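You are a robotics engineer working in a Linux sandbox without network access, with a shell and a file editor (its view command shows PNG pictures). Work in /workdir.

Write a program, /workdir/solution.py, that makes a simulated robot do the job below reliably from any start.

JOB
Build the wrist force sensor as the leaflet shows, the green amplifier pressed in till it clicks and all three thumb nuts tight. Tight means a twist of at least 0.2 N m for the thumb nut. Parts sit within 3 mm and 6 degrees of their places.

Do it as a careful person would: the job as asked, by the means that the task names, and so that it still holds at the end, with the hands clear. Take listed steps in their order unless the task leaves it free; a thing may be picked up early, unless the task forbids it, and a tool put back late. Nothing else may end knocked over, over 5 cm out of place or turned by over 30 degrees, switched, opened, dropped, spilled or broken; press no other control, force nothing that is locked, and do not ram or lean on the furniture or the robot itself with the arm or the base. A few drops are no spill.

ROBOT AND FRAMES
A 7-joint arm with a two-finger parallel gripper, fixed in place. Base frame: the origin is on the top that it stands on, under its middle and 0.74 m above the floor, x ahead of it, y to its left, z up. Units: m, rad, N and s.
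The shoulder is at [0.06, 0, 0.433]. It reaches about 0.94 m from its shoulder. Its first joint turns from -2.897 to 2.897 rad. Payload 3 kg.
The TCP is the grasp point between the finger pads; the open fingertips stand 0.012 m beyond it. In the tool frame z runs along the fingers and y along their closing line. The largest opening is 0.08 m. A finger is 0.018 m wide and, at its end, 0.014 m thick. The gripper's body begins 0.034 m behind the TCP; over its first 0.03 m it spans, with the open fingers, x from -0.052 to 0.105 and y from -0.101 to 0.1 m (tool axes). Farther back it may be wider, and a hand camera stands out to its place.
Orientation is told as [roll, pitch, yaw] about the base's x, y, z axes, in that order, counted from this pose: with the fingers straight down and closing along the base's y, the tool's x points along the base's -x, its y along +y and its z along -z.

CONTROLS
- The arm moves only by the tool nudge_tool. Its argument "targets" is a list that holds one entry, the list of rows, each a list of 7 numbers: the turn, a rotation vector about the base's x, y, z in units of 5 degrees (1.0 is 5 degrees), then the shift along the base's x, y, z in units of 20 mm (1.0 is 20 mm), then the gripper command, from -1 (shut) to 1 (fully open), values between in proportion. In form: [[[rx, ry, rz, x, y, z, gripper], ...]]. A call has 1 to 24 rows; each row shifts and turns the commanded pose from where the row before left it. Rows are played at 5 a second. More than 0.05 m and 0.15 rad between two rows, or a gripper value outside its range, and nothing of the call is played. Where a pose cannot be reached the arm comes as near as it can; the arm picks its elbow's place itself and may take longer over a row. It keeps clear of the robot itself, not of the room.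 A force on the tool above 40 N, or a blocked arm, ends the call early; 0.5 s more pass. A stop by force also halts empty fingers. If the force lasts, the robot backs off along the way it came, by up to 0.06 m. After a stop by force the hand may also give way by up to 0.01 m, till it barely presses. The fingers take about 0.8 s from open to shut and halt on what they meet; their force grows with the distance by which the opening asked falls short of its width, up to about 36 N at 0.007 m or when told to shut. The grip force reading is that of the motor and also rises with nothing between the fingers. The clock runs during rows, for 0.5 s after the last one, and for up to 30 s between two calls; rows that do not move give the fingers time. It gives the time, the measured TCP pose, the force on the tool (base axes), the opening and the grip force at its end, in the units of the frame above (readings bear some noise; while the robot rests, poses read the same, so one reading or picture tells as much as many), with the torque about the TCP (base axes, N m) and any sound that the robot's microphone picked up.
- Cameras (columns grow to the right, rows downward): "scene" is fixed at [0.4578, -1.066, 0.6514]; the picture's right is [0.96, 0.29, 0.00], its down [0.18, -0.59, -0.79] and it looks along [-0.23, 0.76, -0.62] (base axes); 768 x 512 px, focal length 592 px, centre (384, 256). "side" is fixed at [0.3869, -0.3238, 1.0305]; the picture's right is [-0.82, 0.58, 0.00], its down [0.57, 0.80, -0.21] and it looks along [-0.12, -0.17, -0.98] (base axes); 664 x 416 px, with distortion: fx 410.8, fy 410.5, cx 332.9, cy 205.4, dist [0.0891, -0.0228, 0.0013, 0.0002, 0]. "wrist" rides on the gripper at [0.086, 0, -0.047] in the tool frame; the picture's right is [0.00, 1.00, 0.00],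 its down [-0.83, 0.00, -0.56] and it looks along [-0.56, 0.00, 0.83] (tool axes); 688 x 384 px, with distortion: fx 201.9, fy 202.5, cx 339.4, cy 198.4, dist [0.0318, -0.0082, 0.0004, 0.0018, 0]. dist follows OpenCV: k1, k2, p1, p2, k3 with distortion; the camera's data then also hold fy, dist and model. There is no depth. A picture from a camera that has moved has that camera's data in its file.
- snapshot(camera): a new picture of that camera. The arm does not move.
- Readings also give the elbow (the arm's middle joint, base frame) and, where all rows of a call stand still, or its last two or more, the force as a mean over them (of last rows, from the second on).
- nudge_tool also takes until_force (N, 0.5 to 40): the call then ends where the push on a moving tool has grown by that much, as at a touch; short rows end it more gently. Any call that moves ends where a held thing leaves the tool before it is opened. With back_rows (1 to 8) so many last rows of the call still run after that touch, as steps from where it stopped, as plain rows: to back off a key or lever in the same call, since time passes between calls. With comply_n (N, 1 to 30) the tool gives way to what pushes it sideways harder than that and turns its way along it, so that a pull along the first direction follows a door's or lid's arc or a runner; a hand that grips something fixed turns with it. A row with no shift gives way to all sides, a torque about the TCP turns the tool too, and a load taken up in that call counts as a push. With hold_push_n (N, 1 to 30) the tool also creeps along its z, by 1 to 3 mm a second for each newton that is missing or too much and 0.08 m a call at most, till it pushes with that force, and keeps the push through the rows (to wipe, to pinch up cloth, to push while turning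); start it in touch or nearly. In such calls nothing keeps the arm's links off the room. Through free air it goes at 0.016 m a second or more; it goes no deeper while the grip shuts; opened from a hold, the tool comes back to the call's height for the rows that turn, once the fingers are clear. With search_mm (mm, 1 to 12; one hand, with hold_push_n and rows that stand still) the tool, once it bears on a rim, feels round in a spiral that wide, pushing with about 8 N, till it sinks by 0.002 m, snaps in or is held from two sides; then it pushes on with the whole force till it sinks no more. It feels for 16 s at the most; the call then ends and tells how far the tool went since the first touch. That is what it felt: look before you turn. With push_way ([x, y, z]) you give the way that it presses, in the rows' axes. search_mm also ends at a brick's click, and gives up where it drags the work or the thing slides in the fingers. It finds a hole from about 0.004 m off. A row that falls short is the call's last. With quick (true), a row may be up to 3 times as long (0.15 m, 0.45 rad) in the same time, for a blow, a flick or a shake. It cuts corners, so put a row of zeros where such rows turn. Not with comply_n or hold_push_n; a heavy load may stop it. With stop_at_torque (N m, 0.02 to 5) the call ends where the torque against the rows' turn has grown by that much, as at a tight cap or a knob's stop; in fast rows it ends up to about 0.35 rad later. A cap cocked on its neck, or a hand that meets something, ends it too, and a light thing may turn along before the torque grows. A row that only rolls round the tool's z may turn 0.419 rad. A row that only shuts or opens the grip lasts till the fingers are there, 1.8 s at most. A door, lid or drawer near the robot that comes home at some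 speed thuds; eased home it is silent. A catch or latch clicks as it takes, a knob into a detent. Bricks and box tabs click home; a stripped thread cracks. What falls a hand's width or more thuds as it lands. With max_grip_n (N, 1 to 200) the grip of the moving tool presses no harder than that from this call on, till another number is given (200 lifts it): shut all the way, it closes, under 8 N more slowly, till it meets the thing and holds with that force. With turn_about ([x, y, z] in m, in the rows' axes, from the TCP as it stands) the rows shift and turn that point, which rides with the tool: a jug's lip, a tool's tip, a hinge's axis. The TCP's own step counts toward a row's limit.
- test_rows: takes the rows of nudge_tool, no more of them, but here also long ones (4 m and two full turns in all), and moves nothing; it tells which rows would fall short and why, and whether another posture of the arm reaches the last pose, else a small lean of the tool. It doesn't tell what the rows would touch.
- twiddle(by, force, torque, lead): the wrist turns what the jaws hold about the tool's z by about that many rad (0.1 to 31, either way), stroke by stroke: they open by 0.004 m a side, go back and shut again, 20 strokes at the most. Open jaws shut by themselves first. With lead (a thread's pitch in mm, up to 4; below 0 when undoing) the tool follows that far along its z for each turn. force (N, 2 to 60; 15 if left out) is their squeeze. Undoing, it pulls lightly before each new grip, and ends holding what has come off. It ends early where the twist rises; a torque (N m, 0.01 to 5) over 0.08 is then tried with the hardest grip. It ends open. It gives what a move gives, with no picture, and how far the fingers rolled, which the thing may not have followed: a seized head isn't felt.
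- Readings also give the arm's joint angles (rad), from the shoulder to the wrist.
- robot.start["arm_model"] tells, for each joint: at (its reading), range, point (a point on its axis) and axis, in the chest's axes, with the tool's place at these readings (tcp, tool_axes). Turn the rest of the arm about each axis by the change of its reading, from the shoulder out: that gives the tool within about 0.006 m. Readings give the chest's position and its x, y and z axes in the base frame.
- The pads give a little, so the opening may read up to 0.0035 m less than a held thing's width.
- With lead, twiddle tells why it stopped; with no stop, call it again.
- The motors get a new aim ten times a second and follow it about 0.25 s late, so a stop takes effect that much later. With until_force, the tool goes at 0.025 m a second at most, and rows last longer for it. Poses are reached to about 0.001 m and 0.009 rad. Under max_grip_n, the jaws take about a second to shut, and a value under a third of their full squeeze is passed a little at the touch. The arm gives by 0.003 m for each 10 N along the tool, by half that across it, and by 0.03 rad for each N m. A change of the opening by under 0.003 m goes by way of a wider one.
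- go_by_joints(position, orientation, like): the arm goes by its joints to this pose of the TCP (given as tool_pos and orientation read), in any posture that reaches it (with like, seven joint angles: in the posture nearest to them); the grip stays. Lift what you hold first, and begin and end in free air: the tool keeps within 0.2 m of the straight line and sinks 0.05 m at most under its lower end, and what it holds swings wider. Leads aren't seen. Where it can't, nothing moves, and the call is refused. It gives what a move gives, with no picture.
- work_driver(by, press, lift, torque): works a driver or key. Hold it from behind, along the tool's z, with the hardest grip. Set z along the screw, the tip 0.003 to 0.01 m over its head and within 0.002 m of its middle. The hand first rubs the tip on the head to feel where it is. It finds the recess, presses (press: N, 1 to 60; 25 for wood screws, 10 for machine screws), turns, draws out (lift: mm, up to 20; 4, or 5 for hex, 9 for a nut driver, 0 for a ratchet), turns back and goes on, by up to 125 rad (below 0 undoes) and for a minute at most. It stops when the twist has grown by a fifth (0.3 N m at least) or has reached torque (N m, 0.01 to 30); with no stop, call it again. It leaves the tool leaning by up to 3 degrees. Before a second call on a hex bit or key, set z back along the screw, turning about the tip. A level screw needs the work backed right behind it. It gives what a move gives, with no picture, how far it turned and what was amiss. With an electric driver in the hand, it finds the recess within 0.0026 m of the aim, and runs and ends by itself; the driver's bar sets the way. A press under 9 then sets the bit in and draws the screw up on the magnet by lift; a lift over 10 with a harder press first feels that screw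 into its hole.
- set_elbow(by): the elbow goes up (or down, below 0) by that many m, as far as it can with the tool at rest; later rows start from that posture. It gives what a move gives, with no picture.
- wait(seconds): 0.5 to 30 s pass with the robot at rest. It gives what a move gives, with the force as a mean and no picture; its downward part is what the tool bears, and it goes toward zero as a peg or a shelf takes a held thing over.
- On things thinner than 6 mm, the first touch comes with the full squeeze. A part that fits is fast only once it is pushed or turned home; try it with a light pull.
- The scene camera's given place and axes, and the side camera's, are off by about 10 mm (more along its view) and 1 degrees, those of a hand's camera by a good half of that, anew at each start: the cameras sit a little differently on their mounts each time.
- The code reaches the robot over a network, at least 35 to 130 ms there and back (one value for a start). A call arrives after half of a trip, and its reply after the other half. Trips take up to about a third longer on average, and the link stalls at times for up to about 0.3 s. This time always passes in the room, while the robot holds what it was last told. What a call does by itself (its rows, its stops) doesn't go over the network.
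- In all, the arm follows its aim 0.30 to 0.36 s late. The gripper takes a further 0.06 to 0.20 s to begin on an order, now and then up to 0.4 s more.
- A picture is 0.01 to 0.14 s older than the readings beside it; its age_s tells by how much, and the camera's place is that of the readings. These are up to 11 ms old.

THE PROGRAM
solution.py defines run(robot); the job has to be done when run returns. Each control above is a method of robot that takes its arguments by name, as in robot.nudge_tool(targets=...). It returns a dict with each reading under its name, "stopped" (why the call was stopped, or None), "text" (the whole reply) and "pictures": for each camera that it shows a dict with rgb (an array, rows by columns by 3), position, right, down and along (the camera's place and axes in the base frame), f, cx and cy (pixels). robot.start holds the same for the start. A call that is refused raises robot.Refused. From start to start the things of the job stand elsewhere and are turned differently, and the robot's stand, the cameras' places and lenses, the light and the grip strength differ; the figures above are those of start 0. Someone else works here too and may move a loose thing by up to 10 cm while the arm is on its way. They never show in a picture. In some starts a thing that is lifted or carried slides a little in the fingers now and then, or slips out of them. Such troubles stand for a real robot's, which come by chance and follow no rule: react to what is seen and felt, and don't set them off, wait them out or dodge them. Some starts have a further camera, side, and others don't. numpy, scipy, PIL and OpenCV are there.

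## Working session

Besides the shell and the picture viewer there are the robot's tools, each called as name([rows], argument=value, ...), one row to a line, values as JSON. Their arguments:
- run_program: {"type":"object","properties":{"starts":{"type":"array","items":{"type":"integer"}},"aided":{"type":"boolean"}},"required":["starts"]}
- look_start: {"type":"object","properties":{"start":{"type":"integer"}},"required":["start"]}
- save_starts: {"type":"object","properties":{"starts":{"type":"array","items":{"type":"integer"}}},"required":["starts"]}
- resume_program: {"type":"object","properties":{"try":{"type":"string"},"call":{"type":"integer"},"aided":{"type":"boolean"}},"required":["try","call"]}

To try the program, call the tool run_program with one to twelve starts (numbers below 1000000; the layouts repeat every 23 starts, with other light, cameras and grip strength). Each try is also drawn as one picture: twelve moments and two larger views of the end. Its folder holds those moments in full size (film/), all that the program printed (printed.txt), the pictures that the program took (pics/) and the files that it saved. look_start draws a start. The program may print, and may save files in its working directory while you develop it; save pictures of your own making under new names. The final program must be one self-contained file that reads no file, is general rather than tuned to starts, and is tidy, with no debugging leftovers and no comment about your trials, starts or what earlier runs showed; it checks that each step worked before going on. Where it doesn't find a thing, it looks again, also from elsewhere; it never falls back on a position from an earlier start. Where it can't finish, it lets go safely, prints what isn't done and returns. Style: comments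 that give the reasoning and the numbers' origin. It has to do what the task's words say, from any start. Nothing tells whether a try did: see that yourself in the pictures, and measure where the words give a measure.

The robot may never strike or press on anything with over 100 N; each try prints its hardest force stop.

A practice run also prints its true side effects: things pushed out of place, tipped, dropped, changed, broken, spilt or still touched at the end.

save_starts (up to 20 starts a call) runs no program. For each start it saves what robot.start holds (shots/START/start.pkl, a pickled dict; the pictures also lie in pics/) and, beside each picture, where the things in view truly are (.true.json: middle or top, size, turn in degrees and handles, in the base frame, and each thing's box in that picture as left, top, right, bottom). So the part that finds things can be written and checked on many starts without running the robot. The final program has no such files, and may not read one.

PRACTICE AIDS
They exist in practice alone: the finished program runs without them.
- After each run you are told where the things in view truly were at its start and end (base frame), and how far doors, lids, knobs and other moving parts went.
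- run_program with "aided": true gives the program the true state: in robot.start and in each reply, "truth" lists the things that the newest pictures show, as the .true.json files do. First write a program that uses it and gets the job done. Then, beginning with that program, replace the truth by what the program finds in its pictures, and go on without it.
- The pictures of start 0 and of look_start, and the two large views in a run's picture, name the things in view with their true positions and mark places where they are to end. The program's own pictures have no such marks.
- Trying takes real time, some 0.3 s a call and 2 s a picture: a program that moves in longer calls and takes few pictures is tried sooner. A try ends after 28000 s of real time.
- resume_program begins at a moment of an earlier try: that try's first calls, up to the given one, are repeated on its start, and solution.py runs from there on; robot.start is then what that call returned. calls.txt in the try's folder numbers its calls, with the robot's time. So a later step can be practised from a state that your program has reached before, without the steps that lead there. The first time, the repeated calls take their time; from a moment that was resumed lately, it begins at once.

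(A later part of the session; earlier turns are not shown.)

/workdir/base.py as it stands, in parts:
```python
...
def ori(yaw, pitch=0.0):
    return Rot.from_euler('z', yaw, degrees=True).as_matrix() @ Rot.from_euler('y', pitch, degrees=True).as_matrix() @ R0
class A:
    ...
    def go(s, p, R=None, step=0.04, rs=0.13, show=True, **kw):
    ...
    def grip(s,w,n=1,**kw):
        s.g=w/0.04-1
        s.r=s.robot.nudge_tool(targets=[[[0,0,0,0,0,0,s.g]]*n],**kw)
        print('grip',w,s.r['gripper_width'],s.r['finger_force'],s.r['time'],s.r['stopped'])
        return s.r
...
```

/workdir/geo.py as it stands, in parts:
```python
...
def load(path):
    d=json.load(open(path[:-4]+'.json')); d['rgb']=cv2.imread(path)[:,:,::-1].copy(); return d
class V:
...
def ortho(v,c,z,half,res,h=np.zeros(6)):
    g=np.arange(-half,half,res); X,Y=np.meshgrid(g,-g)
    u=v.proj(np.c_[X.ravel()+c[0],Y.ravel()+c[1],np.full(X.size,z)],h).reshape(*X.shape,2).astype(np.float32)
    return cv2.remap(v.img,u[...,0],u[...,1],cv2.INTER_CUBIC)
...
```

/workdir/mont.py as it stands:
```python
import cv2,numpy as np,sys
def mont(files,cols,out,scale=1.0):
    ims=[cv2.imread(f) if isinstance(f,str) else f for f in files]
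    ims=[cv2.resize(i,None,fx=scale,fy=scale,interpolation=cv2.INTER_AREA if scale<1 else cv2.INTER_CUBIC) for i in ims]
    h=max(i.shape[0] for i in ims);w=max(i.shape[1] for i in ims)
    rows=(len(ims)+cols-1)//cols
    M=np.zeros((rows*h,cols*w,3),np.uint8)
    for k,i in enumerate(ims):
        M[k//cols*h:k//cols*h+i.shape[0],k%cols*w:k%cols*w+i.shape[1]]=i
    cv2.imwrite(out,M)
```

View /workdir/v/a.png

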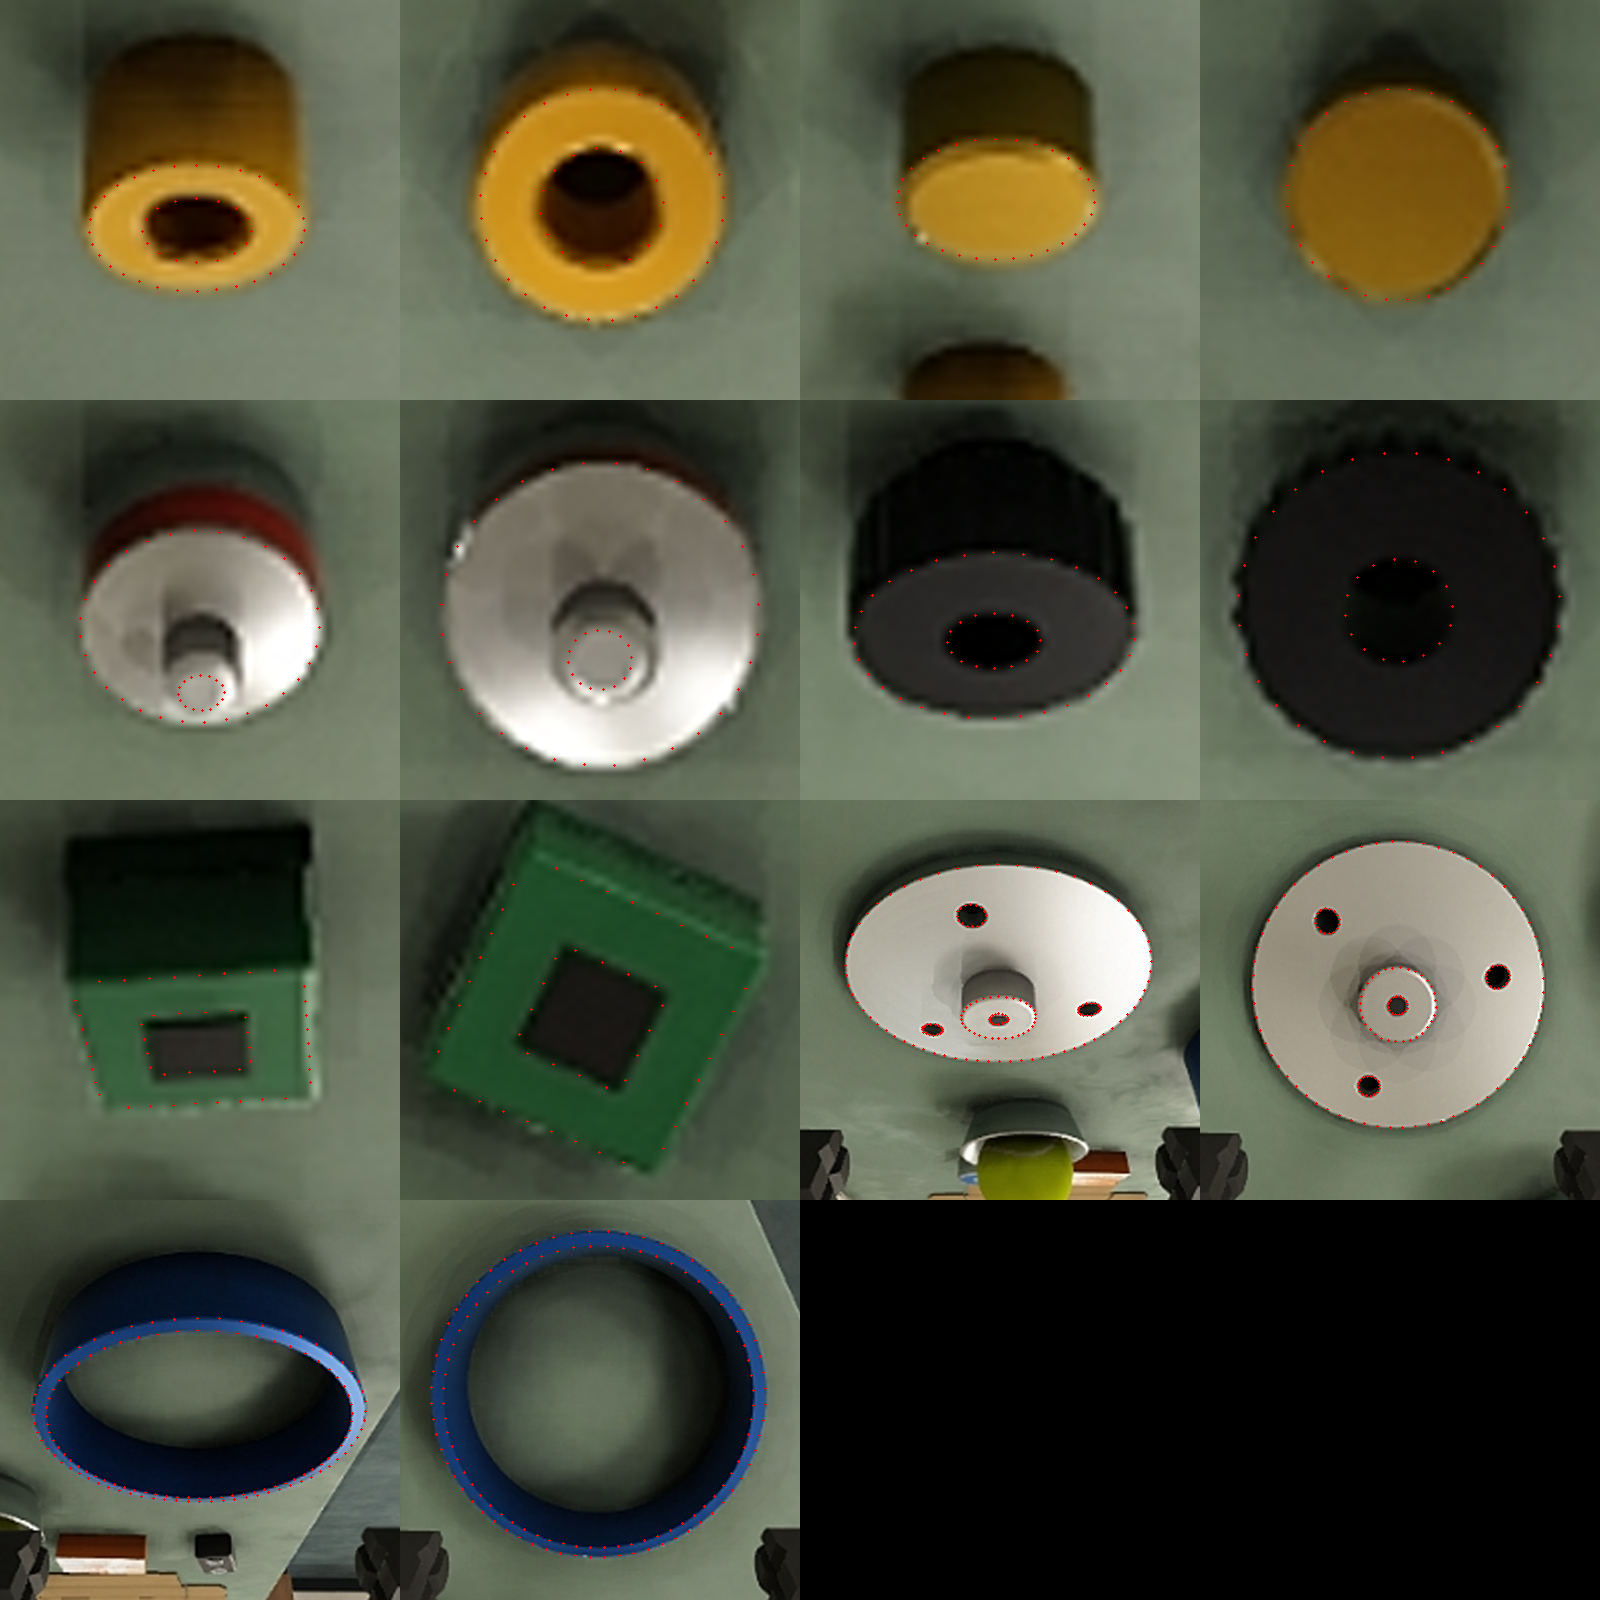

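```bash
cd /workdir; cat base.py > solution.py; cat >> solution.py <<'E'
def run(robot):
    a=A(robot)
    F=np.array([0.235,-0.395,0])
    out=open('out.txt','w')
    def P(*x): print(*x,file=out)
    def st(tag,r,ref):
        P(tag,np.round((np.array(r['tool_pos'])-ref)*1000,1),r['orientation'],r['time'],r['ft_force'])
    def n(d,k=1,rot=(0,0,0),**kw):
        a.r=robot.nudge_tool(targets=[[[*[x/5 for x in rot],*[x/20 for x in d],a.g]]*k],**kw); return a.r
    ref=F+[0,0,0.15]
    st('go',a.go(ref,ori(-60),show=False),ref)
    for i in range(3): st('wait',robot.wait(seconds=0.5),ref)
    for i in range(2): st('zero',n([0,0,0]),ref)
    for i in range(8): st('x+.2',n([.2,0,0]),ref)
    for i in range(8): st('x-.2',n([-.2,0,0]),ref)
    for i in range(4): st('y+.5',n([0,.5,0]),ref)
    for i in range(4): st('y-.5',n([0,-.5,0]),ref)
    for i in range(4): st('z-5',n([0,0,-5]),ref)
    for i in range(4): st('z+5',n([0,0,5]),ref)
    for i in range(3): st('z-5 uf',n([0,0,-1],5,until_force=5),ref)
    for i in range(4): st('yaw+.2',n([0,0,0],rot=(0,0,.2)),ref)
    for i in range(2): st('wait',robot.wait(seconds=2),ref)
    for k in range(3):
        st('away',n([30,20,10],3),ref); st('back',n([-30,-20,-10],3),ref); st('wait',robot.wait(seconds=1),ref)
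    r=robot.set_elbow(by=0.3); P(r['text']); a.r=r
    r=robot.test_rows(targets=[[[0,0,0,-8,12,-4,1]]]); P(r)
    r=robot.go_by_joints(position=[0.3,-0.3,0.15],orientation=[0,0,-0.9],like=[-0.9,0.3,0,2.6,0,0.2,0]); P(r['text']); a.r=r
    # touch the table with shut fingers
    a.grip(0.0,3); P(a.r['text'])
    a.go([0.32,-0.34,0.15],show=False); a.go([0.32,-0.34,0.025],show=False)
    ref=np.array([0.32,-0.34,0])
    r=n([0,0,-2],10,until_force=3); P(r['text']); 
    st('wait',robot.wait(seconds=0.5),ref)
    for i in range(5): st('z-.5',n([0,0,-.5]),ref); st('wait',robot.wait(seconds=0.5),ref)
    for i in range(8): st('z+.5',n([0,0,.5]),ref)
    n([0,0,20],3)
    out.close()
E
```

```text
(no output)
```

run_program(starts=[0])

```text
start 0: the program ran to its end; ended at 88 s after 83 calls; force stops 1, the hardest at 40 N; side effects: none; picture: runs/006_start0/film.png
truly, at the start (base frame, m): load cell middle [0.271, -0.097, 0.013], turned 140.0 degrees; load cap middle [0.388, -0.374, 0.006], turned -122.0 degrees; preload bush middle [0.37, -0.264, 0.008], turned 47.0 degrees; load cell middle [0.223, -0.197, 0.013], turned 167.0 degrees; load cap middle [0.267, -0.23, 0.006], turned 11.0 degrees; preload bush middle [0.387, -0.425, 0.008], turned 64.0 degrees; load cell middle [0.092, -0.403, 0.013], turned -10.0 degrees; load cap middle [0.39, -0.215, 0.006], turned -107.0 degrees; preload bush middle [0.25, -0.291, 0.008], turned 110.0 degrees; housing ring middle [0.347, -0.6, 0.015], turned 95.0 degrees; tool plate middle [0.187, -0.552, 0.011], turned -168.0 degrees; amplifier module middle [0.091, -0.33, 0.008], turned -86.0 degrees; thumb nut middle [0.07, -0.192, 0.008], turned -95.0 degrees; thumb nut middle [0.359, -0.109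, 0.008], turned -55.0 degrees; thumb nut middle [0.319, -0.264, 0.008], turned 125.0 degrees; sensor flange middle [0.235, -0.395, 0.039], turned 90.0 degrees
truly, at the end (base frame, m): load cell middle [0.271, -0.097, 0.013], turned 140.0 degrees; load cap middle [0.388, -0.374, 0.006], turned -122.0 degrees; preload bush middle [0.37, -0.264, 0.008], turned 47.0 degrees; load cell middle [0.223, -0.197, 0.013], turned 167.0 degrees; load cap middle [0.267, -0.23, 0.006], turned 11.0 degrees; preload bush middle [0.387, -0.425, 0.008], turned 64.0 degrees; load cell middle [0.092, -0.403, 0.013], turned -10.0 degrees; load cap middle [0.39, -0.215, 0.006], turned -107.0 degrees; preload bush middle [0.25, -0.291, 0.008], turned 110.0 degrees; housing ring middle [0.347, -0.6, 0.015], turned 95.0 degrees; tool plate middle [0.187, -0.552, 0.011], turned -168.0 degrees; amplifier module middle [0.091, -0.33, 0.008], turned -86.0 degrees; thumb nut middle [0.07, -0.192, 0.008], turned -95.0 degrees; thumb nut middle [0.359, -0.109, 0.008], turned -55.0 degrees; thumb nut middle [0.319, -0.264, 0.008], turned 125.0 degrees; sensor flange middle [0.235, -0.395, 0.039], turned 90.0 degrees
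grip 0.0 0.0 27.8 65.2 None
```

```bash
cd /workdir; cat runs/006_start0/out.txt
```

```text
go [0.6 0.3 0.9] [0.007, 0.0, -1.052] 2.5 [0.4, 0.2, 0.6]
wait [0.3 0.5 0.7] [0.005, 0.0, -1.049] 3.5 [-0.5, 0.6, 0.0]
wait [0.3 0.4 0.7] [0.005, 0.0, -1.049] 4.6 [0.6, -0.5, -0.1]
wait [0.3 0.4 0.7] [0.005, 0.0, -1.049] 5.7 [0.1, 0.1, -0.8]
zero [0.3 0.4 0.7] [0.005, 0.0, -1.049] 6.5 [-0.5, 0.3, -0.2]
zero [0.3 0.4 0.7] [0.005, 0.0, -1.049] 7.4 [-0.3, -0.1, 0.5]
x+.2 [0.3 0.4 0.7] [0.005, 0.0, -1.049] 8.2 [-0.1, 0.3, -0.1]
x+.2 [0.3 0.4 0.7] [0.005, 0.0, -1.049] 9.1 [-0.4, 0.2, 0.6]
x+.2 [0.3 0.4 0.7] [0.005, 0.0, -1.049] 10.0 [-0.5, -0.2, -0.2]
x+.2 [0.3 0.4 0.7] [0.005, 0.0, -1.049] 10.8 [0.8, -0.4, 0.1]
x+.2 [ 1.8 -0.3  0.3] [0.005, 0.0, -1.049] 11.7 [0.0, 0.0, -0.2]
x+.2 [ 1.8 -0.1 -0.1] [0.005, 0.0, -1.049] 12.6 [-0.3, -0.5, -0.9]
x+.2 [ 1.7 -0.2  0.3] [0.005, 0.0, -1.049] 13.4 [0.8, -0.8, 0.3]
x+.2 [ 1.7 -0.3  0.3] [0.005, 0.0, -1.049] 14.3 [0.0, 0.0, 0.0]
x-.2 [ 1.7 -0.3  0.3] [0.005, 0.0, -1.049] 15.2 [0.1, -1.2, 0.3]
x-.2 [ 1.7 -0.3  0.3] [0.005, 0.0, -1.049] 16.0 [-0.1, -0.3, -0.4]
x-.2 [ 1.6 -0.3  0.3] [0.005, 0.0, -1.049] 16.9 [0.0, 0.6, 0.0]
x-.2 [ 0.7 -0.5  0.5] [0.005, 0.0, -1.049] 17.7 [0.1, -0.2, 0.0]
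x-.2 [ 0.7 -0.6  0.4] [0.005, 0.0, -1.049] 18.6 [0.0, -0.2, -1.1]
x-.2 [ 0.7 -0.6  0.4] [0.005, 0.0, -1.049] 19.5 [-0.1, 0.3, -0.4]
x-.2 [0.3 0.5 0.2] [0.005, 0.0, -1.049] 20.3 [0.0, 0.2, 0.1]
x-.2 [0.3 0.4 0.2] [0.005, 0.0, -1.049] 21.2 [0.3, -0.2, -0.5]
y+.5 [0.3 0.4 0.2] [0.005, 0.0, -1.049] 22.0 [-0.5, 0.3, 0.2]
y+.5 [0.3 0.4 0.2] [0.005, 0.0, -1.049] 22.9 [0.2, 1.4, -0.4]
y+.5 [0.  1.3 0.3] [0.005, 0.0, -1.049] 23.8 [0.6, -1.2, 0.0]
y+.5 [0.  1.3 0.3] [0.005, 0.0, -1.049] 24.6 [0.4, 0.7, -0.4]
y-.5 [0.  1.3 0.3] [0.005, 0.0, -1.049] 25.5 [0.4, -0.3, -0.2]
y-.5 [0.5 0.4 0.3] [0.005, 0.0, -1.049] 26.4 [0.6, -0.2, -1.2]
y-.5 [0.5 0.5 0.3] [0.005, 0.0, -1.049] 27.2 [0.9, -0.5, -0.6]
y-.5 [-0.4 -0.9  0.2] [0.005, 0.0, -1.049] 28.1 [0.8, -0.2, 0.3]
z-5 [-0.5  0.2 -4.8] [0.005, 0.0, -1.049] 28.9 [0.3, 0.3, 0.0]
z-5 [ -0.2  -0.8 -10.7] [0.005, 0.0, -1.049] 29.8 [0.0, 0.9, -0.5]
z-5 [ -0.3   0.3 -14.5] [0.005, 0.0, -1.051] 30.7 [-0.3, -0.1, -0.7]
z-5 [ -0.4   0.2 -20.2] [0.005, 0.0, -1.049] 31.5 [-0.7, 0.0, 0.2]
z+5 [ -0.3   0.1 -14.6] [0.005, 0.0, -1.051] 32.4 [-0.3, 0.3, -0.5]
z+5 [-0.3  0.2 -9.7] [0.005, 0.0, -1.049] 33.3 [0.5, 0.3, 0.3]
z+5 [-0.2 -0.9 -4.6] [0.005, 0.0, -1.049] 34.1 [-0.3, 0.2, 0.4]
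z+5 [-0.2 -0.3  0.3] [0.005, 0.0, -1.049] 35.0 [-0.7, -1.2, 0.3]
z-5 uf [-0.1 -0.7 -4.8] [0.005, 0.0, -1.049] 36.6 [-0.1, -0.3, 0.1]
z-5 uf [ -0.2  -0.1 -10.1] [0.005, 0.0, -1.049] 38.3 [0.3, 0.7, -0.3]
z-5 uf [ -0.1  -0.2 -15.2] [0.005, 0.0, -1.049] 40.0 [-0.2, 0.6, 0.0]
yaw+.2 [ -0.1  -0.2 -15.2] [0.005, 0.0, -1.049] 40.8 [-0.2, -0.2, 0.9]
yaw+.2 [ -0.1  -0.2 -15.2] [0.005, 0.0, -1.04] 41.7 [-0.5, 0.0, 0.3]
yaw+.2 [ -0.1  -0.2 -15.2] [0.005, 0.0, -1.04] 42.6 [-0.2, 0.2, -0.5]
yaw+.2 [ -0.1  -0.2 -15.2] [0.005, 0.0, -1.033] 43.4 [0.3, -0.5, -0.2]
wait [ -0.1  -0.2 -15.2] [0.005, 0.0, -1.031] 46.0 [-0.8, 0.6, 0.5]
wait [ -0.1  -0.2 -15.2] [0.005, 0.0, -1.031] 48.5 [-0.2, -0.1, 0.4]
away [91.  59.8 15.2] [0.0, 0.0, -1.035] 49.8 [-0.2, 0.5, -0.1]
back [  0.1   0.4 -14.8] [0.005, 0.0, -1.033] 51.1 [0.1, -0.5, -0.1]
wait [  0.1   0.5 -14.9] [0.002, 0.0, -1.033] 52.6 [0.0, 0.2, -0.1]
away [90.3 60.7 15.5] [0.002, 0.0, -1.035] 54.0 [0.6, -0.6, -0.3]
back [ -0.5  -0.2 -14.6] [0.005, 0.0, -1.033] 55.3 [-0.3, 0.4, -0.5]
wait [ -0.3  -0.2 -14.6] [0.002, 0.0, -1.035] 56.8 [0.2, 0.3, -0.3]
away [89.3 59.7 14.8] [0.0, 0.0, -1.035] 58.1 [0.2, 1.4, 0.2]
back [ -0.8  -0.2 -14.2] [0.005, 0.0, -1.033] 59.4 [-0.7, 0.5, 0.8]
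wait [ -0.6   0.  -14.3] [0.002, 0.0, -1.033] 60.9 [-0.3, 0.0, 0.0]
time: 61.9
tool_pos: [0.2344, -0.395, 0.1357]
orientation: [0.002, 0.0, -1.033]
ft_force: [-0.4, -0.3, 0.1]
torque: [-0.01, -0.02, -0.03]
gripper_width: 0.0799
finger_force: 0.1
joint angles: [-0.85, 0.363, -0.229, 2.576, 0.38, 0.225, -0.403]
elbow: [0.1691, -0.1531, 0.7004]
out of reach, approached as far as the arm can: row 1
chest position: [-0.0001, -0.0001, 0.4329]
chest axes: [[1.0, 0.0, 0.0], [0.0, 1.0, 0.0], [0.0, 0.0, 1.0]]
{'stopped': None, 'text': 'would fall short: row 1 (row 1: joint 4, 6 at its end (1 is at the shoulder); short by 0.064 m and 0.0 rad; no clear posture reaches the last pose from here)', 'would fall short': 'row 1 (row 1: joint 4, 6 at its end (1 is at the shoulder); short by 0.064 m and 0.0 rad; no clear posture reaches the last pose from here)', 'pictures': {}}
time: 63.2
tool_pos: [0.2999, -0.2996, 0.1496]
orientation: [-0.002, -0.002, -0.904]
ft_force: [0.3, -0.4, -0.1]
torque: [-0.02, -0.01, 0.05]
gripper_width: 0.0799
finger_force: 0.1
joint angles: [-0.754, 0.23, -0.106, 2.749, 0.143, 0.164, -0.096]
elbow: [0.1638, -0.1118, 0.7215]
chest position: [-0.0001, -0.0001, 0.4329]
chest axes: [[1.0, 0.0001, 0.0], [-0.0001, 1.0, 0.0], [0.0, 0.0, 1.0]]
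time: 65.2
tool_pos: [0.2999, -0.2999, 0.1497]
orientation: [0.001, 0.0, -0.904]
ft_force: [-0.3, 0.8, 0.4]
mean force: [-0.19, 0.02, 0.21]
torque: [0.03, -0.01, 0.03]
gripper_width: 0.0
finger_force: 27.8
joint angles: [-0.759, 0.23, -0.103, 2.747, 0.148, 0.166, -0.101]
elbow: [0.1638, -0.1118, 0.7215]
joints allow a turn about the tool's z of: [2.967, -4.538]
chest position: [-0.0001, -0.0001, 0.4329]
chest axes: [[1.0, 0.0, 0.0], [0.0, 1.0, 0.0], [0.0, 0.0, 1.0]]
time: 68.8
tool_pos: [0.3205, -0.3397, 0.0438]
orientation: [0.002, 0.002, -0.907]
ft_force: [-0.2, 1.4, 1.5]
torque: [-0.11, 0.0, -0.05]
gripper_width: 0.0
finger_force: 0.2
joint angles: [-0.874, 0.651, 0.0, 2.485, 0.208, 0.007, -0.176]
elbow: [0.2264, -0.1981, 0.632]
joints allow a turn about the tool's z of: [2.967, -4.538]
chest position: [-0.0001, -0.0001, 0.4329]
chest axes: [[1.0, 0.0, 0.0], [0.0, 1.0, 0.0], [0.0, 0.0, 1.0]]
stops so far: 1, the hardest at 40 N
stopped in row 2: the force on the tool changed by as much as was asked; the commanded pose now lies on the row's line, as far along as the tool got
wait [ 0.5  0.  44. ] [0.002, 0.002, -0.906] 70.0 [0.1, -1.1, 0.9]
z-.5 [ 0.5  0.  44. ] [0.002, 0.002, -0.906] 70.8 [-0.7, -0.2, 1.2]
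wait [ 0.5  0.  44. ] [0.002, 0.002, -0.906] 71.9 [-0.2, 0.3, -0.2]
z-.5 [ 0.2  1.  43.2] [0.0, 0.002, -0.906] 72.7 [0.1, 1.0, 2.4]
wait [ 0.2  0.9 43.1] [-0.002, 0.0, -0.908] 73.8 [-0.1, 1.4, 1.7]
z-.5 [ 0.3  0.8 43.1] [-0.002, 0.0, -0.908] 74.6 [1.0, 1.5, 2.6]
wait [ 0.3  0.8 43.1] [-0.002, 0.0, -0.908] 75.7 [0.3, 1.5, 2.4]
z-.5 [ 0.3  0.8 43. ] [-0.003, 0.0, -0.908] 76.6 [0.7, 0.8, 2.6]
wait [ 0.2  0.8 43. ] [-0.003, 0.0, -0.908] 77.6 [-0.3, 1.0, 2.5]
z-.5 [ 0.3  0.6 42.8] [-0.006, -0.004, -0.909] 78.5 [-1.1, 1.7, 5.1]
wait [ 0.2  0.5 42.7] [-0.007, -0.003, -0.909] 79.5 [-0.1, 2.9, 4.6]
z+.5 [ 0.2  0.6 42.8] [-0.005, -0.002, -0.908] 80.4 [1.5, 2.9, 3.1]
z+.5 [ 0.1  0.7 43.1] [-0.002, 0.0, -0.907] 81.2 [-0.5, 0.9, 1.3]
z+.5 [ 0.1  0.7 43.2] [0.0, 0.0, -0.907] 82.1 [0.2, 1.5, 1.5]
z+.5 [ 0.   0.7 43.3] [0.002, 0.002, -0.907] 83.0 [-0.2, 1.1, 1.3]
z+.5 [ 0.   0.7 43.3] [0.002, 0.002, -0.907] 83.8 [-1.0, 0.3, 0.6]
z+.5 [ 0.1  0.6 44.4] [0.003, 0.001, -0.906] 84.7 [-0.4, -0.2, 0.1]
z+.5 [ 0.1  0.7 44.3] [0.003, 0.001, -0.906] 85.6 [0.0, -0.8, 0.1]
z+.5 [ 0.3  0.6 45.2] [0.003, 0.001, -0.906] 86.4 [0.7, -0.7, -0.2]
```

```bash
cd /workdir; cat > t3.py <<'E'
from geo import *
from mont import mont
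ims=[]
for i,c in ((0,'scene'),(2,'scene'),(9,'side'),(13,'side'),(19,'side'),(21,'side')):
    v=V(load(f'shots/{i}/pics/000_{c}.png'))
    im=ortho(v,(0,0),0.1,0.3,0.00125)[:,:,::-1].copy()
    im=np.clip(255*(im/255)**0.6,0,255).astype(np.uint8)
    for k in range(0,480,40):
        col=(0,0,255) if k==240 else (255,200,0)
        cv2.line(im,(k,0),(k,480),col,1); cv2.line(im,(0,k),(480,k),col,1)
    ims.append(im)
mont(ims,3,'v/a.png')
E
python3 t3.py
```

```text
(no output)
```

View /workdir/v/a.png

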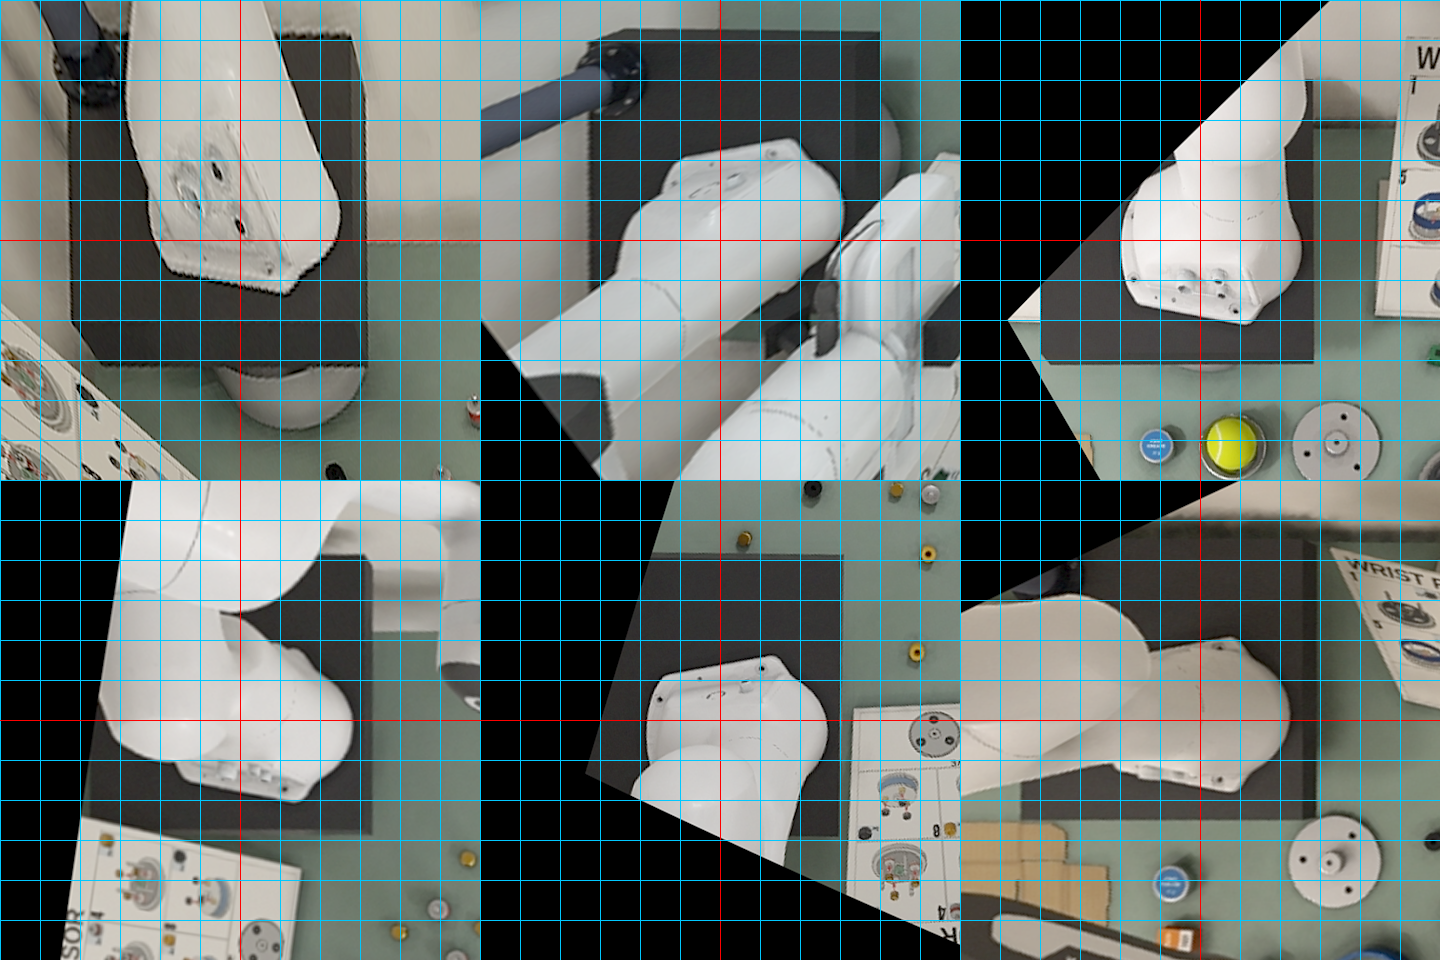

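```bash
cd /workdir; cat > base.py <<'E'
import pickle, time
import numpy as np, cv2
from scipy.spatial.transform import Rotation as Rot
R0 = np.diag([-1.0, 1.0, -1.0])
OUT=open('out.txt','w')
def P(*x): print(*x,file=OUT,flush=True)
def pose(r):
    return np.array(r['tool_pos']), Rot.from_euler('xyz', r['orientation']).as_matrix() @ R0
def ori(yaw, pitch=0.0):
    return Rot.from_euler('z', yaw, degrees=True).as_matrix() @ Rot.from_euler('y', pitch, degrees=True).as_matrix() @ R0
class A:
    def __init__(s, robot):
        s.robot=robot; s.r=robot.start; s.g=1.0; s.log=[]; s.p,s.R=pose(s.r)
    @property
    def at(s): return np.array(s.r['tool_pos'])
    def st(s,tag):
        r=s.r
        extra=[l for l in r['text'].split('\n') if l.split(':')[0] not in ('time','tool_pos','orientation','ft_force','torque','gripper_width','finger_force','joint angles','elbow','chest position','chest axes',"joints allow a turn about the tool's z of",'stops so far','mean force') and 'changed by as much' not in l]
        P(tag,r['time'],np.round(s.at*1000,1).tolist(),r['orientation'],'F',r['ft_force'],'T',r['torque'],'w',r['gripper_width'],r['finger_force'],'STOP' if r['stopped'] else '',*extra)
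    def go(s, p, R=None, step=0.04, rs=0.13, tag=None, still=0, **kw):
        if R is None: R=s.R
        p=np.array(p,float); d=p-s.p; w=Rot.from_matrix(R@s.R.T).as_rotvec()
        n=int(max(1,np.ceil(np.linalg.norm(d)/step),np.ceil(np.linalg.norm(w)/rs)))
        row=list(np.degrees(w/n)/5)+list(d/n/0.02)+[s.g]
        rows=[[float(x) for x in row]]*n+[[0,0,0,0,0,0,s.g]]*still
        p0=s.p; s.p,s.R=p,R
        while rows:
            s.r=s.robot.nudge_tool(targets=[rows[:24]],**kw); rows=rows[24:]
            if s.r['stopped']:
                u=d/(np.linalg.norm(d)+1e-9); s.p=p0+u*((s.at-p0)@u); break
        if kw.get('hold_push_n'): s.p=s.at
        if tag: s.st(tag)
        return s.r
    def fine(s,p,R=None,tol=0.0004,tag=None):
        s.go(p,R,step=0.02,still=1); p=np.array(p); k=0
        for k in range(6):
            e=p-s.at
            if np.linalg.norm(e[:2])<tol and abs(e[2])<0.001: break
            s.go(s.p+0.7*e,still=1)
        if tag: s.st(tag+' (%d)'%k)
    def up(s,z,**kw): s.go([s.p[0],s.p[1],z],**kw)
    def over(s,xy,R,z=0.13):
        s.up(max(z,s.p[2]),step=0.02); s.go([xy[0],xy[1],z],R)
    def grip(s,w,n=1,tag=None,**kw):
        s.g=w/0.04-1
        s.r=s.robot.nudge_tool(targets=[[[0,0,0,0,0,0,s.g]]*n],**kw)
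        if tag: s.st(tag)
        return s.r
    def snap(s,cam='wrist',tag=''):
        r=s.robot.snapshot(camera=cam); s.log.append((tag,s.r,r)); 
        return r
    def save(s):
        pickle.dump(s.log,open('log.pkl','wb'))
E
cat base.py > solution.py; cat >> solution.py <<'E'
def run(robot):
    a=A(robot)
    F=np.array([0.2347,-0.3946])
    a.grip(0.0)
    a.over(F+[0.042,-0.07],ori(0))
    for d in (0.008,0.017,0.021,0.024,0.027):
        a.fine([F[0]+0.042+d,F[1]-0.07,0.05]); a.up(0.02,step=0.0015,until_force=2,tag='probe %.3f'%d); a.up(0.05)
    def pick(xy,yaw,ztip,w):
        a.over(xy,ori(yaw)); a.grip(w); a.fine([*xy,0.05]); a.fine([*xy,ztip+0.012],tag='at'); a.grip(0,3,tag='grip'); off=np.array(xy)-a.at[:2]; a.snap(tag='held0'); a.up(0.13,step=0.02,tag='lift'); a.snap(tag='held')
    # amp
    pick([0.09065,-0.3293],-85.4,0.008,0.04)
    a.over(F,ori(0)); a.fine([*F,0.05],tag='above'); a.snap(tag='amp above')
    a.up(0.036,step=0.001,until_force=3,tag='down'); a.snap(tag='amp down')
    for i in range(4): a.up(a.p[2]-0.001,still=2,tag='more')
    a.up(a.p[2]+0.003); a.grip(0.028,2,tag='open'); a.up(0.07); a.grip(0,2); a.snap(tag='amp left')
    a.fine([*F,0.058]); a.up(0.040,step=0.001,until_force=3,tag='touch')
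    for i in range(8): a.up(a.p[2]-0.001,still=2,tag='more')
    a.up(0.1); a.grip(0.08); a.snap(tag='amp pressed')
    # cell by pin
    pick([0.27087,-0.09694],-30,0.0175,0.03)
    c=F+0.038*np.array([np.cos(np.pi/3),np.sin(np.pi/3)])
    a.over(c,ori(60)); a.fine([*c,0.053],tag='above'); a.snap(tag='cell above')
    a.up(0.040,step=0.001,until_force=3,tag='down'); a.snap(tag='cell down')
    a.grip(0.02,2,tag='open'); a.up(0.1); a.snap(tag='cell left')
    pick([0.38754,-0.37383],-90,0.003,0.035)
    a.over(c,ori(60)); a.fine([*c,0.058],tag='above'); a.snap(tag='cap above')
    a.up(0.040,step=0.001,until_force=3,tag='down'); a.snap(tag='cap down')
    a.grip(0.028,2,tag='open'); a.up(0.1); a.snap(tag='cap left')
    a.up(0.2)
    a.save()
E
```

```text
(no output)
```

run_program(starts=[0])

```text
start 0: the program ran to its end; ended at 162 s after 120 calls; force stops 0; side effects: none; picture: runs/007_start0/film.png
truly, at the start (base frame, m): load cell middle [0.271, -0.097, 0.013], turned 140.0 degrees; load cap middle [0.388, -0.374, 0.006], turned -122.0 degrees; preload bush middle [0.37, -0.264, 0.008], turned 47.0 degrees; load cell middle [0.223, -0.197, 0.013], turned 167.0 degrees; load cap middle [0.267, -0.23, 0.006], turned 11.0 degrees; preload bush middle [0.387, -0.425, 0.008], turned 64.0 degrees; load cell middle [0.092, -0.403, 0.013], turned -10.0 degrees; load cap middle [0.39, -0.215, 0.006], turned -107.0 degrees; preload bush middle [0.25, -0.291, 0.008], turned 110.0 degrees; housing ring middle [0.347, -0.6, 0.015], turned 95.0 degrees; tool plate middle [0.187, -0.552, 0.011], turned -168.0 degrees; amplifier module middle [0.091, -0.33, 0.008], turned -86.0 degrees; thumb nut middle [0.07, -0.192, 0.008], turned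 -95.0 degrees; thumb nut middle [0.359, -0.109, 0.008], turned -55.0 degrees; thumb nut middle [0.319, -0.264, 0.008], turned 125.0 degrees; sensor flange middle [0.235, -0.395, 0.039], turned 90.0 degrees
truly, at the end (base frame, m): load cell middle [0.205, -0.108, 0.013], turned 144.0 degrees; load cap middle [0.254, -0.361, 0.022], turned 28.0 degrees; preload bush middle [0.37, -0.264, 0.008], turned 47.0 degrees; load cell middle [0.223, -0.197, 0.013], turned 167.0 degrees; load cap middle [0.267, -0.23, 0.006], turned 11.0 degrees; preload bush middle [0.387, -0.425, 0.008], turned 64.0 degrees; load cell middle [0.092, -0.403, 0.013], turned -10.0 degrees; load cap middle [0.39, -0.215, 0.006], turned -107.0 degrees; preload bush middle [0.25, -0.291, 0.008], turned 110.0 degrees; housing ring middle [0.347, -0.6, 0.015], turned 95.0 degrees; tool plate middle [0.187, -0.552, 0.011], turned -168.0 degrees; amplifier module middle [0.235, -0.395, 0.03], turned 0.0 degrees; thumb nut middle [0.07, -0.192, 0.008], turned -95.0 degrees; thumb nut middle [0.359, -0.109, 0.008], turned -55.0 degrees; thumb nut middle [0.319, -0.264, 0.008], turned 125.0 degrees; sensor flange middle [0.235, -0.395, 0.039], turned 90.0 degrees
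```

```bash
cd /workdir; cat runs/007_start0/out.txt
```

```text
probe 0.008 10.2 [285.0, -464.9, 43.6] [0.004, 0.0, 0.0] F [-0.2, -0.1, 0.9] T [0.1, 0.0, 0.04] w 0.0 28.7 STOP
probe 0.017 16.3 [293.6, -464.4, 43.1] [0.003, 0.002, 0.0] F [0.3, -0.1, 1.1] T [0.06, -0.04, 0.01] w 0.0 27.7 STOP
probe 0.021 22.1 [298.4, -464.8, 37.3] [0.0, 0.002, -0.002] F [0.9, -0.1, -0.5] T [-0.04, 0.02, -0.05] w 0.0 28.2 STOP
probe 0.024 35.1 [300.1, -464.6, 20.3] [0.002, 0.0, 0.0] F [-0.9, 0.0, 0.9] T [-0.02, 0.0, 0.0] w 0.0 27.9 
probe 0.027 48.1 [304.4, -464.8, 19.5] [0.0, 0.0, 0.0] F [-0.3, -0.5, -0.1] T [0.03, 0.0, 0.0] w 0.0 27.7 
at (5) 64.1 [90.4, -330.3, 19.9] [0.0, -0.003, -1.492] F [-0.8, 0.6, -0.6] T [-0.01, 0.02, 0.03] w 0.0399 0.0 
grip 65.7 [90.4, -330.4, 19.9] [0.0, -0.003, -1.492] F [0.5, -0.5, -0.1] T [-0.02, -0.01, 0.02] w 0.0209 36.5 
lift 67.6 [91.6, -329.3, 130.0] [0.002, -0.003, -1.492] F [0.2, 0.3, -0.4] T [-0.02, 0.0, -0.03] w 0.0209 35.8 
above (0) 73.3 [235.0, -394.4, 50.3] [-0.002, -0.002, -0.002] F [-0.4, 0.1, -0.1] T [0.02, 0.01, -0.04] w 0.0209 35.8 
down 76.3 [235.1, -394.6, 42.0] [0.0, 0.0, -0.002] F [0.7, -0.2, -2.2] T [-0.01, 0.03, 0.0] w 0.0209 35.9 STOP heard: snap
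more 77.6 [235.1, -394.6, 42.0] [0.0, 0.0, -0.002] F [1.1, -0.3, 0.9] T [0.05, 0.06, 0.0] w 0.0209 36.5 
more 78.9 [235.1, -394.6, 42.0] [0.0, 0.0, -0.002] F [-0.3, 0.4, 3.6] T [-0.01, 0.05, 0.02] w 0.0209 35.7 
more 80.2 [235.1, -394.6, 42.0] [0.0, 0.0, -0.002] F [-0.6, 1.0, 5.8] T [0.03, 0.05, 0.0] w 0.0209 35.8 
more 81.4 [235.1, -394.6, 42.0] [0.0, 0.0, -0.002] F [-2.0, 2.4, 8.1] T [-0.01, 0.03, 0.02] w 0.0209 36.1 
open 84.2 [235.1, -394.5, 42.0] [0.0, 0.0, -0.002] F [0.2, -0.2, 1.0] T [0.01, 0.04, -0.03] w 0.0281 0.2 
touch 90.1 [235.2, -394.6, 50.4] [-0.002, 0.0, -0.002] F [-0.5, -0.5, 0.0] T [0.0, -0.02, -0.04] w 0.0003 28.0 STOP
more 91.4 [235.3, -394.6, 50.4] [-0.002, 0.0, -0.002] F [-0.5, 1.9, 3.1] T [0.04, 0.01, 0.01] w 0.0003 27.2 
more 92.7 [235.3, -394.6, 50.4] [-0.002, 0.0, -0.002] F [-0.6, 1.0, 5.7] T [0.03, 0.01, -0.01] w 0.0003 27.8 
more 93.9 [235.3, -394.7, 50.4] [0.0, -0.002, -0.002] F [0.8, 2.9, 7.9] T [0.07, -0.01, -0.01] w 0.0003 26.7 
more 95.2 [235.4, -394.8, 50.4] [0.0, -0.002, -0.002] F [0.5, 4.0, 10.3] T [0.08, 0.0, -0.03] w 0.0003 27.4 
more 96.4 [235.4, -394.9, 50.4] [0.0, -0.002, -0.002] F [0.5, 5.2, 13.7] T [0.15, 0.03, -0.04] w 0.0003 27.1 
more 97.7 [235.5, -394.9, 50.4] [0.0, -0.002, -0.002] F [0.9, 5.5, 17.0] T [0.14, 0.01, 0.03] w 0.0003 27.6 
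more 99.0 [235.5, -395.0, 50.4] [-0.002, -0.002, -0.002] F [-0.1, 3.4, 17.9] T [0.16, 0.02, -0.01] w 0.0003 27.6 
more 100.2 [235.6, -395.1, 50.4] [0.0, 0.0, -0.002] F [-1.6, 5.7, 21.6] T [0.16, 0.09, -0.04] w 0.0003 28.0 
at (0) 110.9 [271.0, -97.0, 29.6] [0.002, 0.0, -0.523] F [-0.5, -0.2, -0.7] T [0.02, -0.01, 0.01] w 0.0295 0.0 
grip 112.5 [270.9, -97.0, 29.6] [0.002, -0.002, -0.523] F [-0.5, 0.2, 0.3] T [0.01, 0.04, -0.02] w 0.0 28.6 
lift 114.5 [271.0, -96.4, 130.5] [0.002, -0.002, -0.523] F [0.2, -0.5, -0.5] T [0.01, 0.01, -0.03] w 0.0 28.0 
above (3) 123.5 [253.6, -361.9, 53.7] [0.0, 0.005, 1.045] F [0.3, 0.0, -0.7] T [0.01, -0.02, 0.0] w 0.0 28.4 
down 127.0 [254.2, -361.7, 43.5] [0.0, 0.005, 1.045] F [0.5, 0.6, -0.1] T [0.0, -0.01, -0.01] w 0.0 27.8 STOP
open 128.3 [254.2, -361.8, 43.5] [0.0, 0.005, 1.045] F [-0.1, 0.0, 0.9] T [-0.02, -0.01, 0.0] w 0.0201 0.0 
at (0) 139.4 [387.5, -373.8, 15.1] [0.0, 0.002, -1.573] F [-0.1, -0.4, -0.6] T [0.01, -0.01, 0.01] w 0.0351 0.1 
grip 141.0 [387.6, -373.8, 15.3] [0.0, 0.002, -1.573] F [0.4, 0.4, 0.3] T [-0.01, 0.03, -0.04] w 0.0169 35.9 
lift 142.9 [388.7, -374.2, 130.7] [-0.002, 0.002, -1.571] F [0.3, 0.2, 0.3] T [-0.01, -0.01, -0.01] w 0.0169 35.8 
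above (3) 153.6 [253.8, -361.8, 58.6] [0.002, 0.002, 1.048] F [0.3, 0.5, -0.7] T [0.02, -0.01, 0.02] w 0.0169 36.0 
down 157.8 [253.3, -361.5, 43.7] [-0.002, 0.003, 1.047] F [0.5, 0.1, -0.4] T [0.03, 0.01, 0.03] w 0.0169 36.1 STOP
open 159.1 [254.5, -361.3, 43.5] [0.003, -0.002, 1.045] F [1.2, 0.1, 0.2] T [0.01, 0.01, 0.05] w 0.0282 0.0 
```

```bash
cd /workdir; cat > show.py <<'E'
import sys,pickle
from mont import *
def show(run,idx=None,box=(150,384,230,460),s=1.7,cols=4,out='v/a.png'):
    L=pickle.load(open(f'runs/{run}/log.pkl','rb')); ims=[]
    for k,(t,r,sn) in enumerate(L):
        if idx is not None and k not in idx: continue
        im=list(sn['pictures'].values())[0]['rgb'][:,:,::-1]
        if box: im=im[box[0]:box[1],box[2]:box[3]]
        im=cv2.resize(im,None,fx=s,fy=s,interpolation=cv2.INTER_CUBIC); cv2.putText(im,f'{k} {t}',(4,16),0,0.55,(0,255,255),1); ims.append(im)
    mont(ims,cols,out)
E
python3 -c "
from show import *
show('007_start0',[0,1,2,3,5,6,11,12])
show('007_start0',[6],None,1,1,'v/b.png')"
```

```text
(no output)
```

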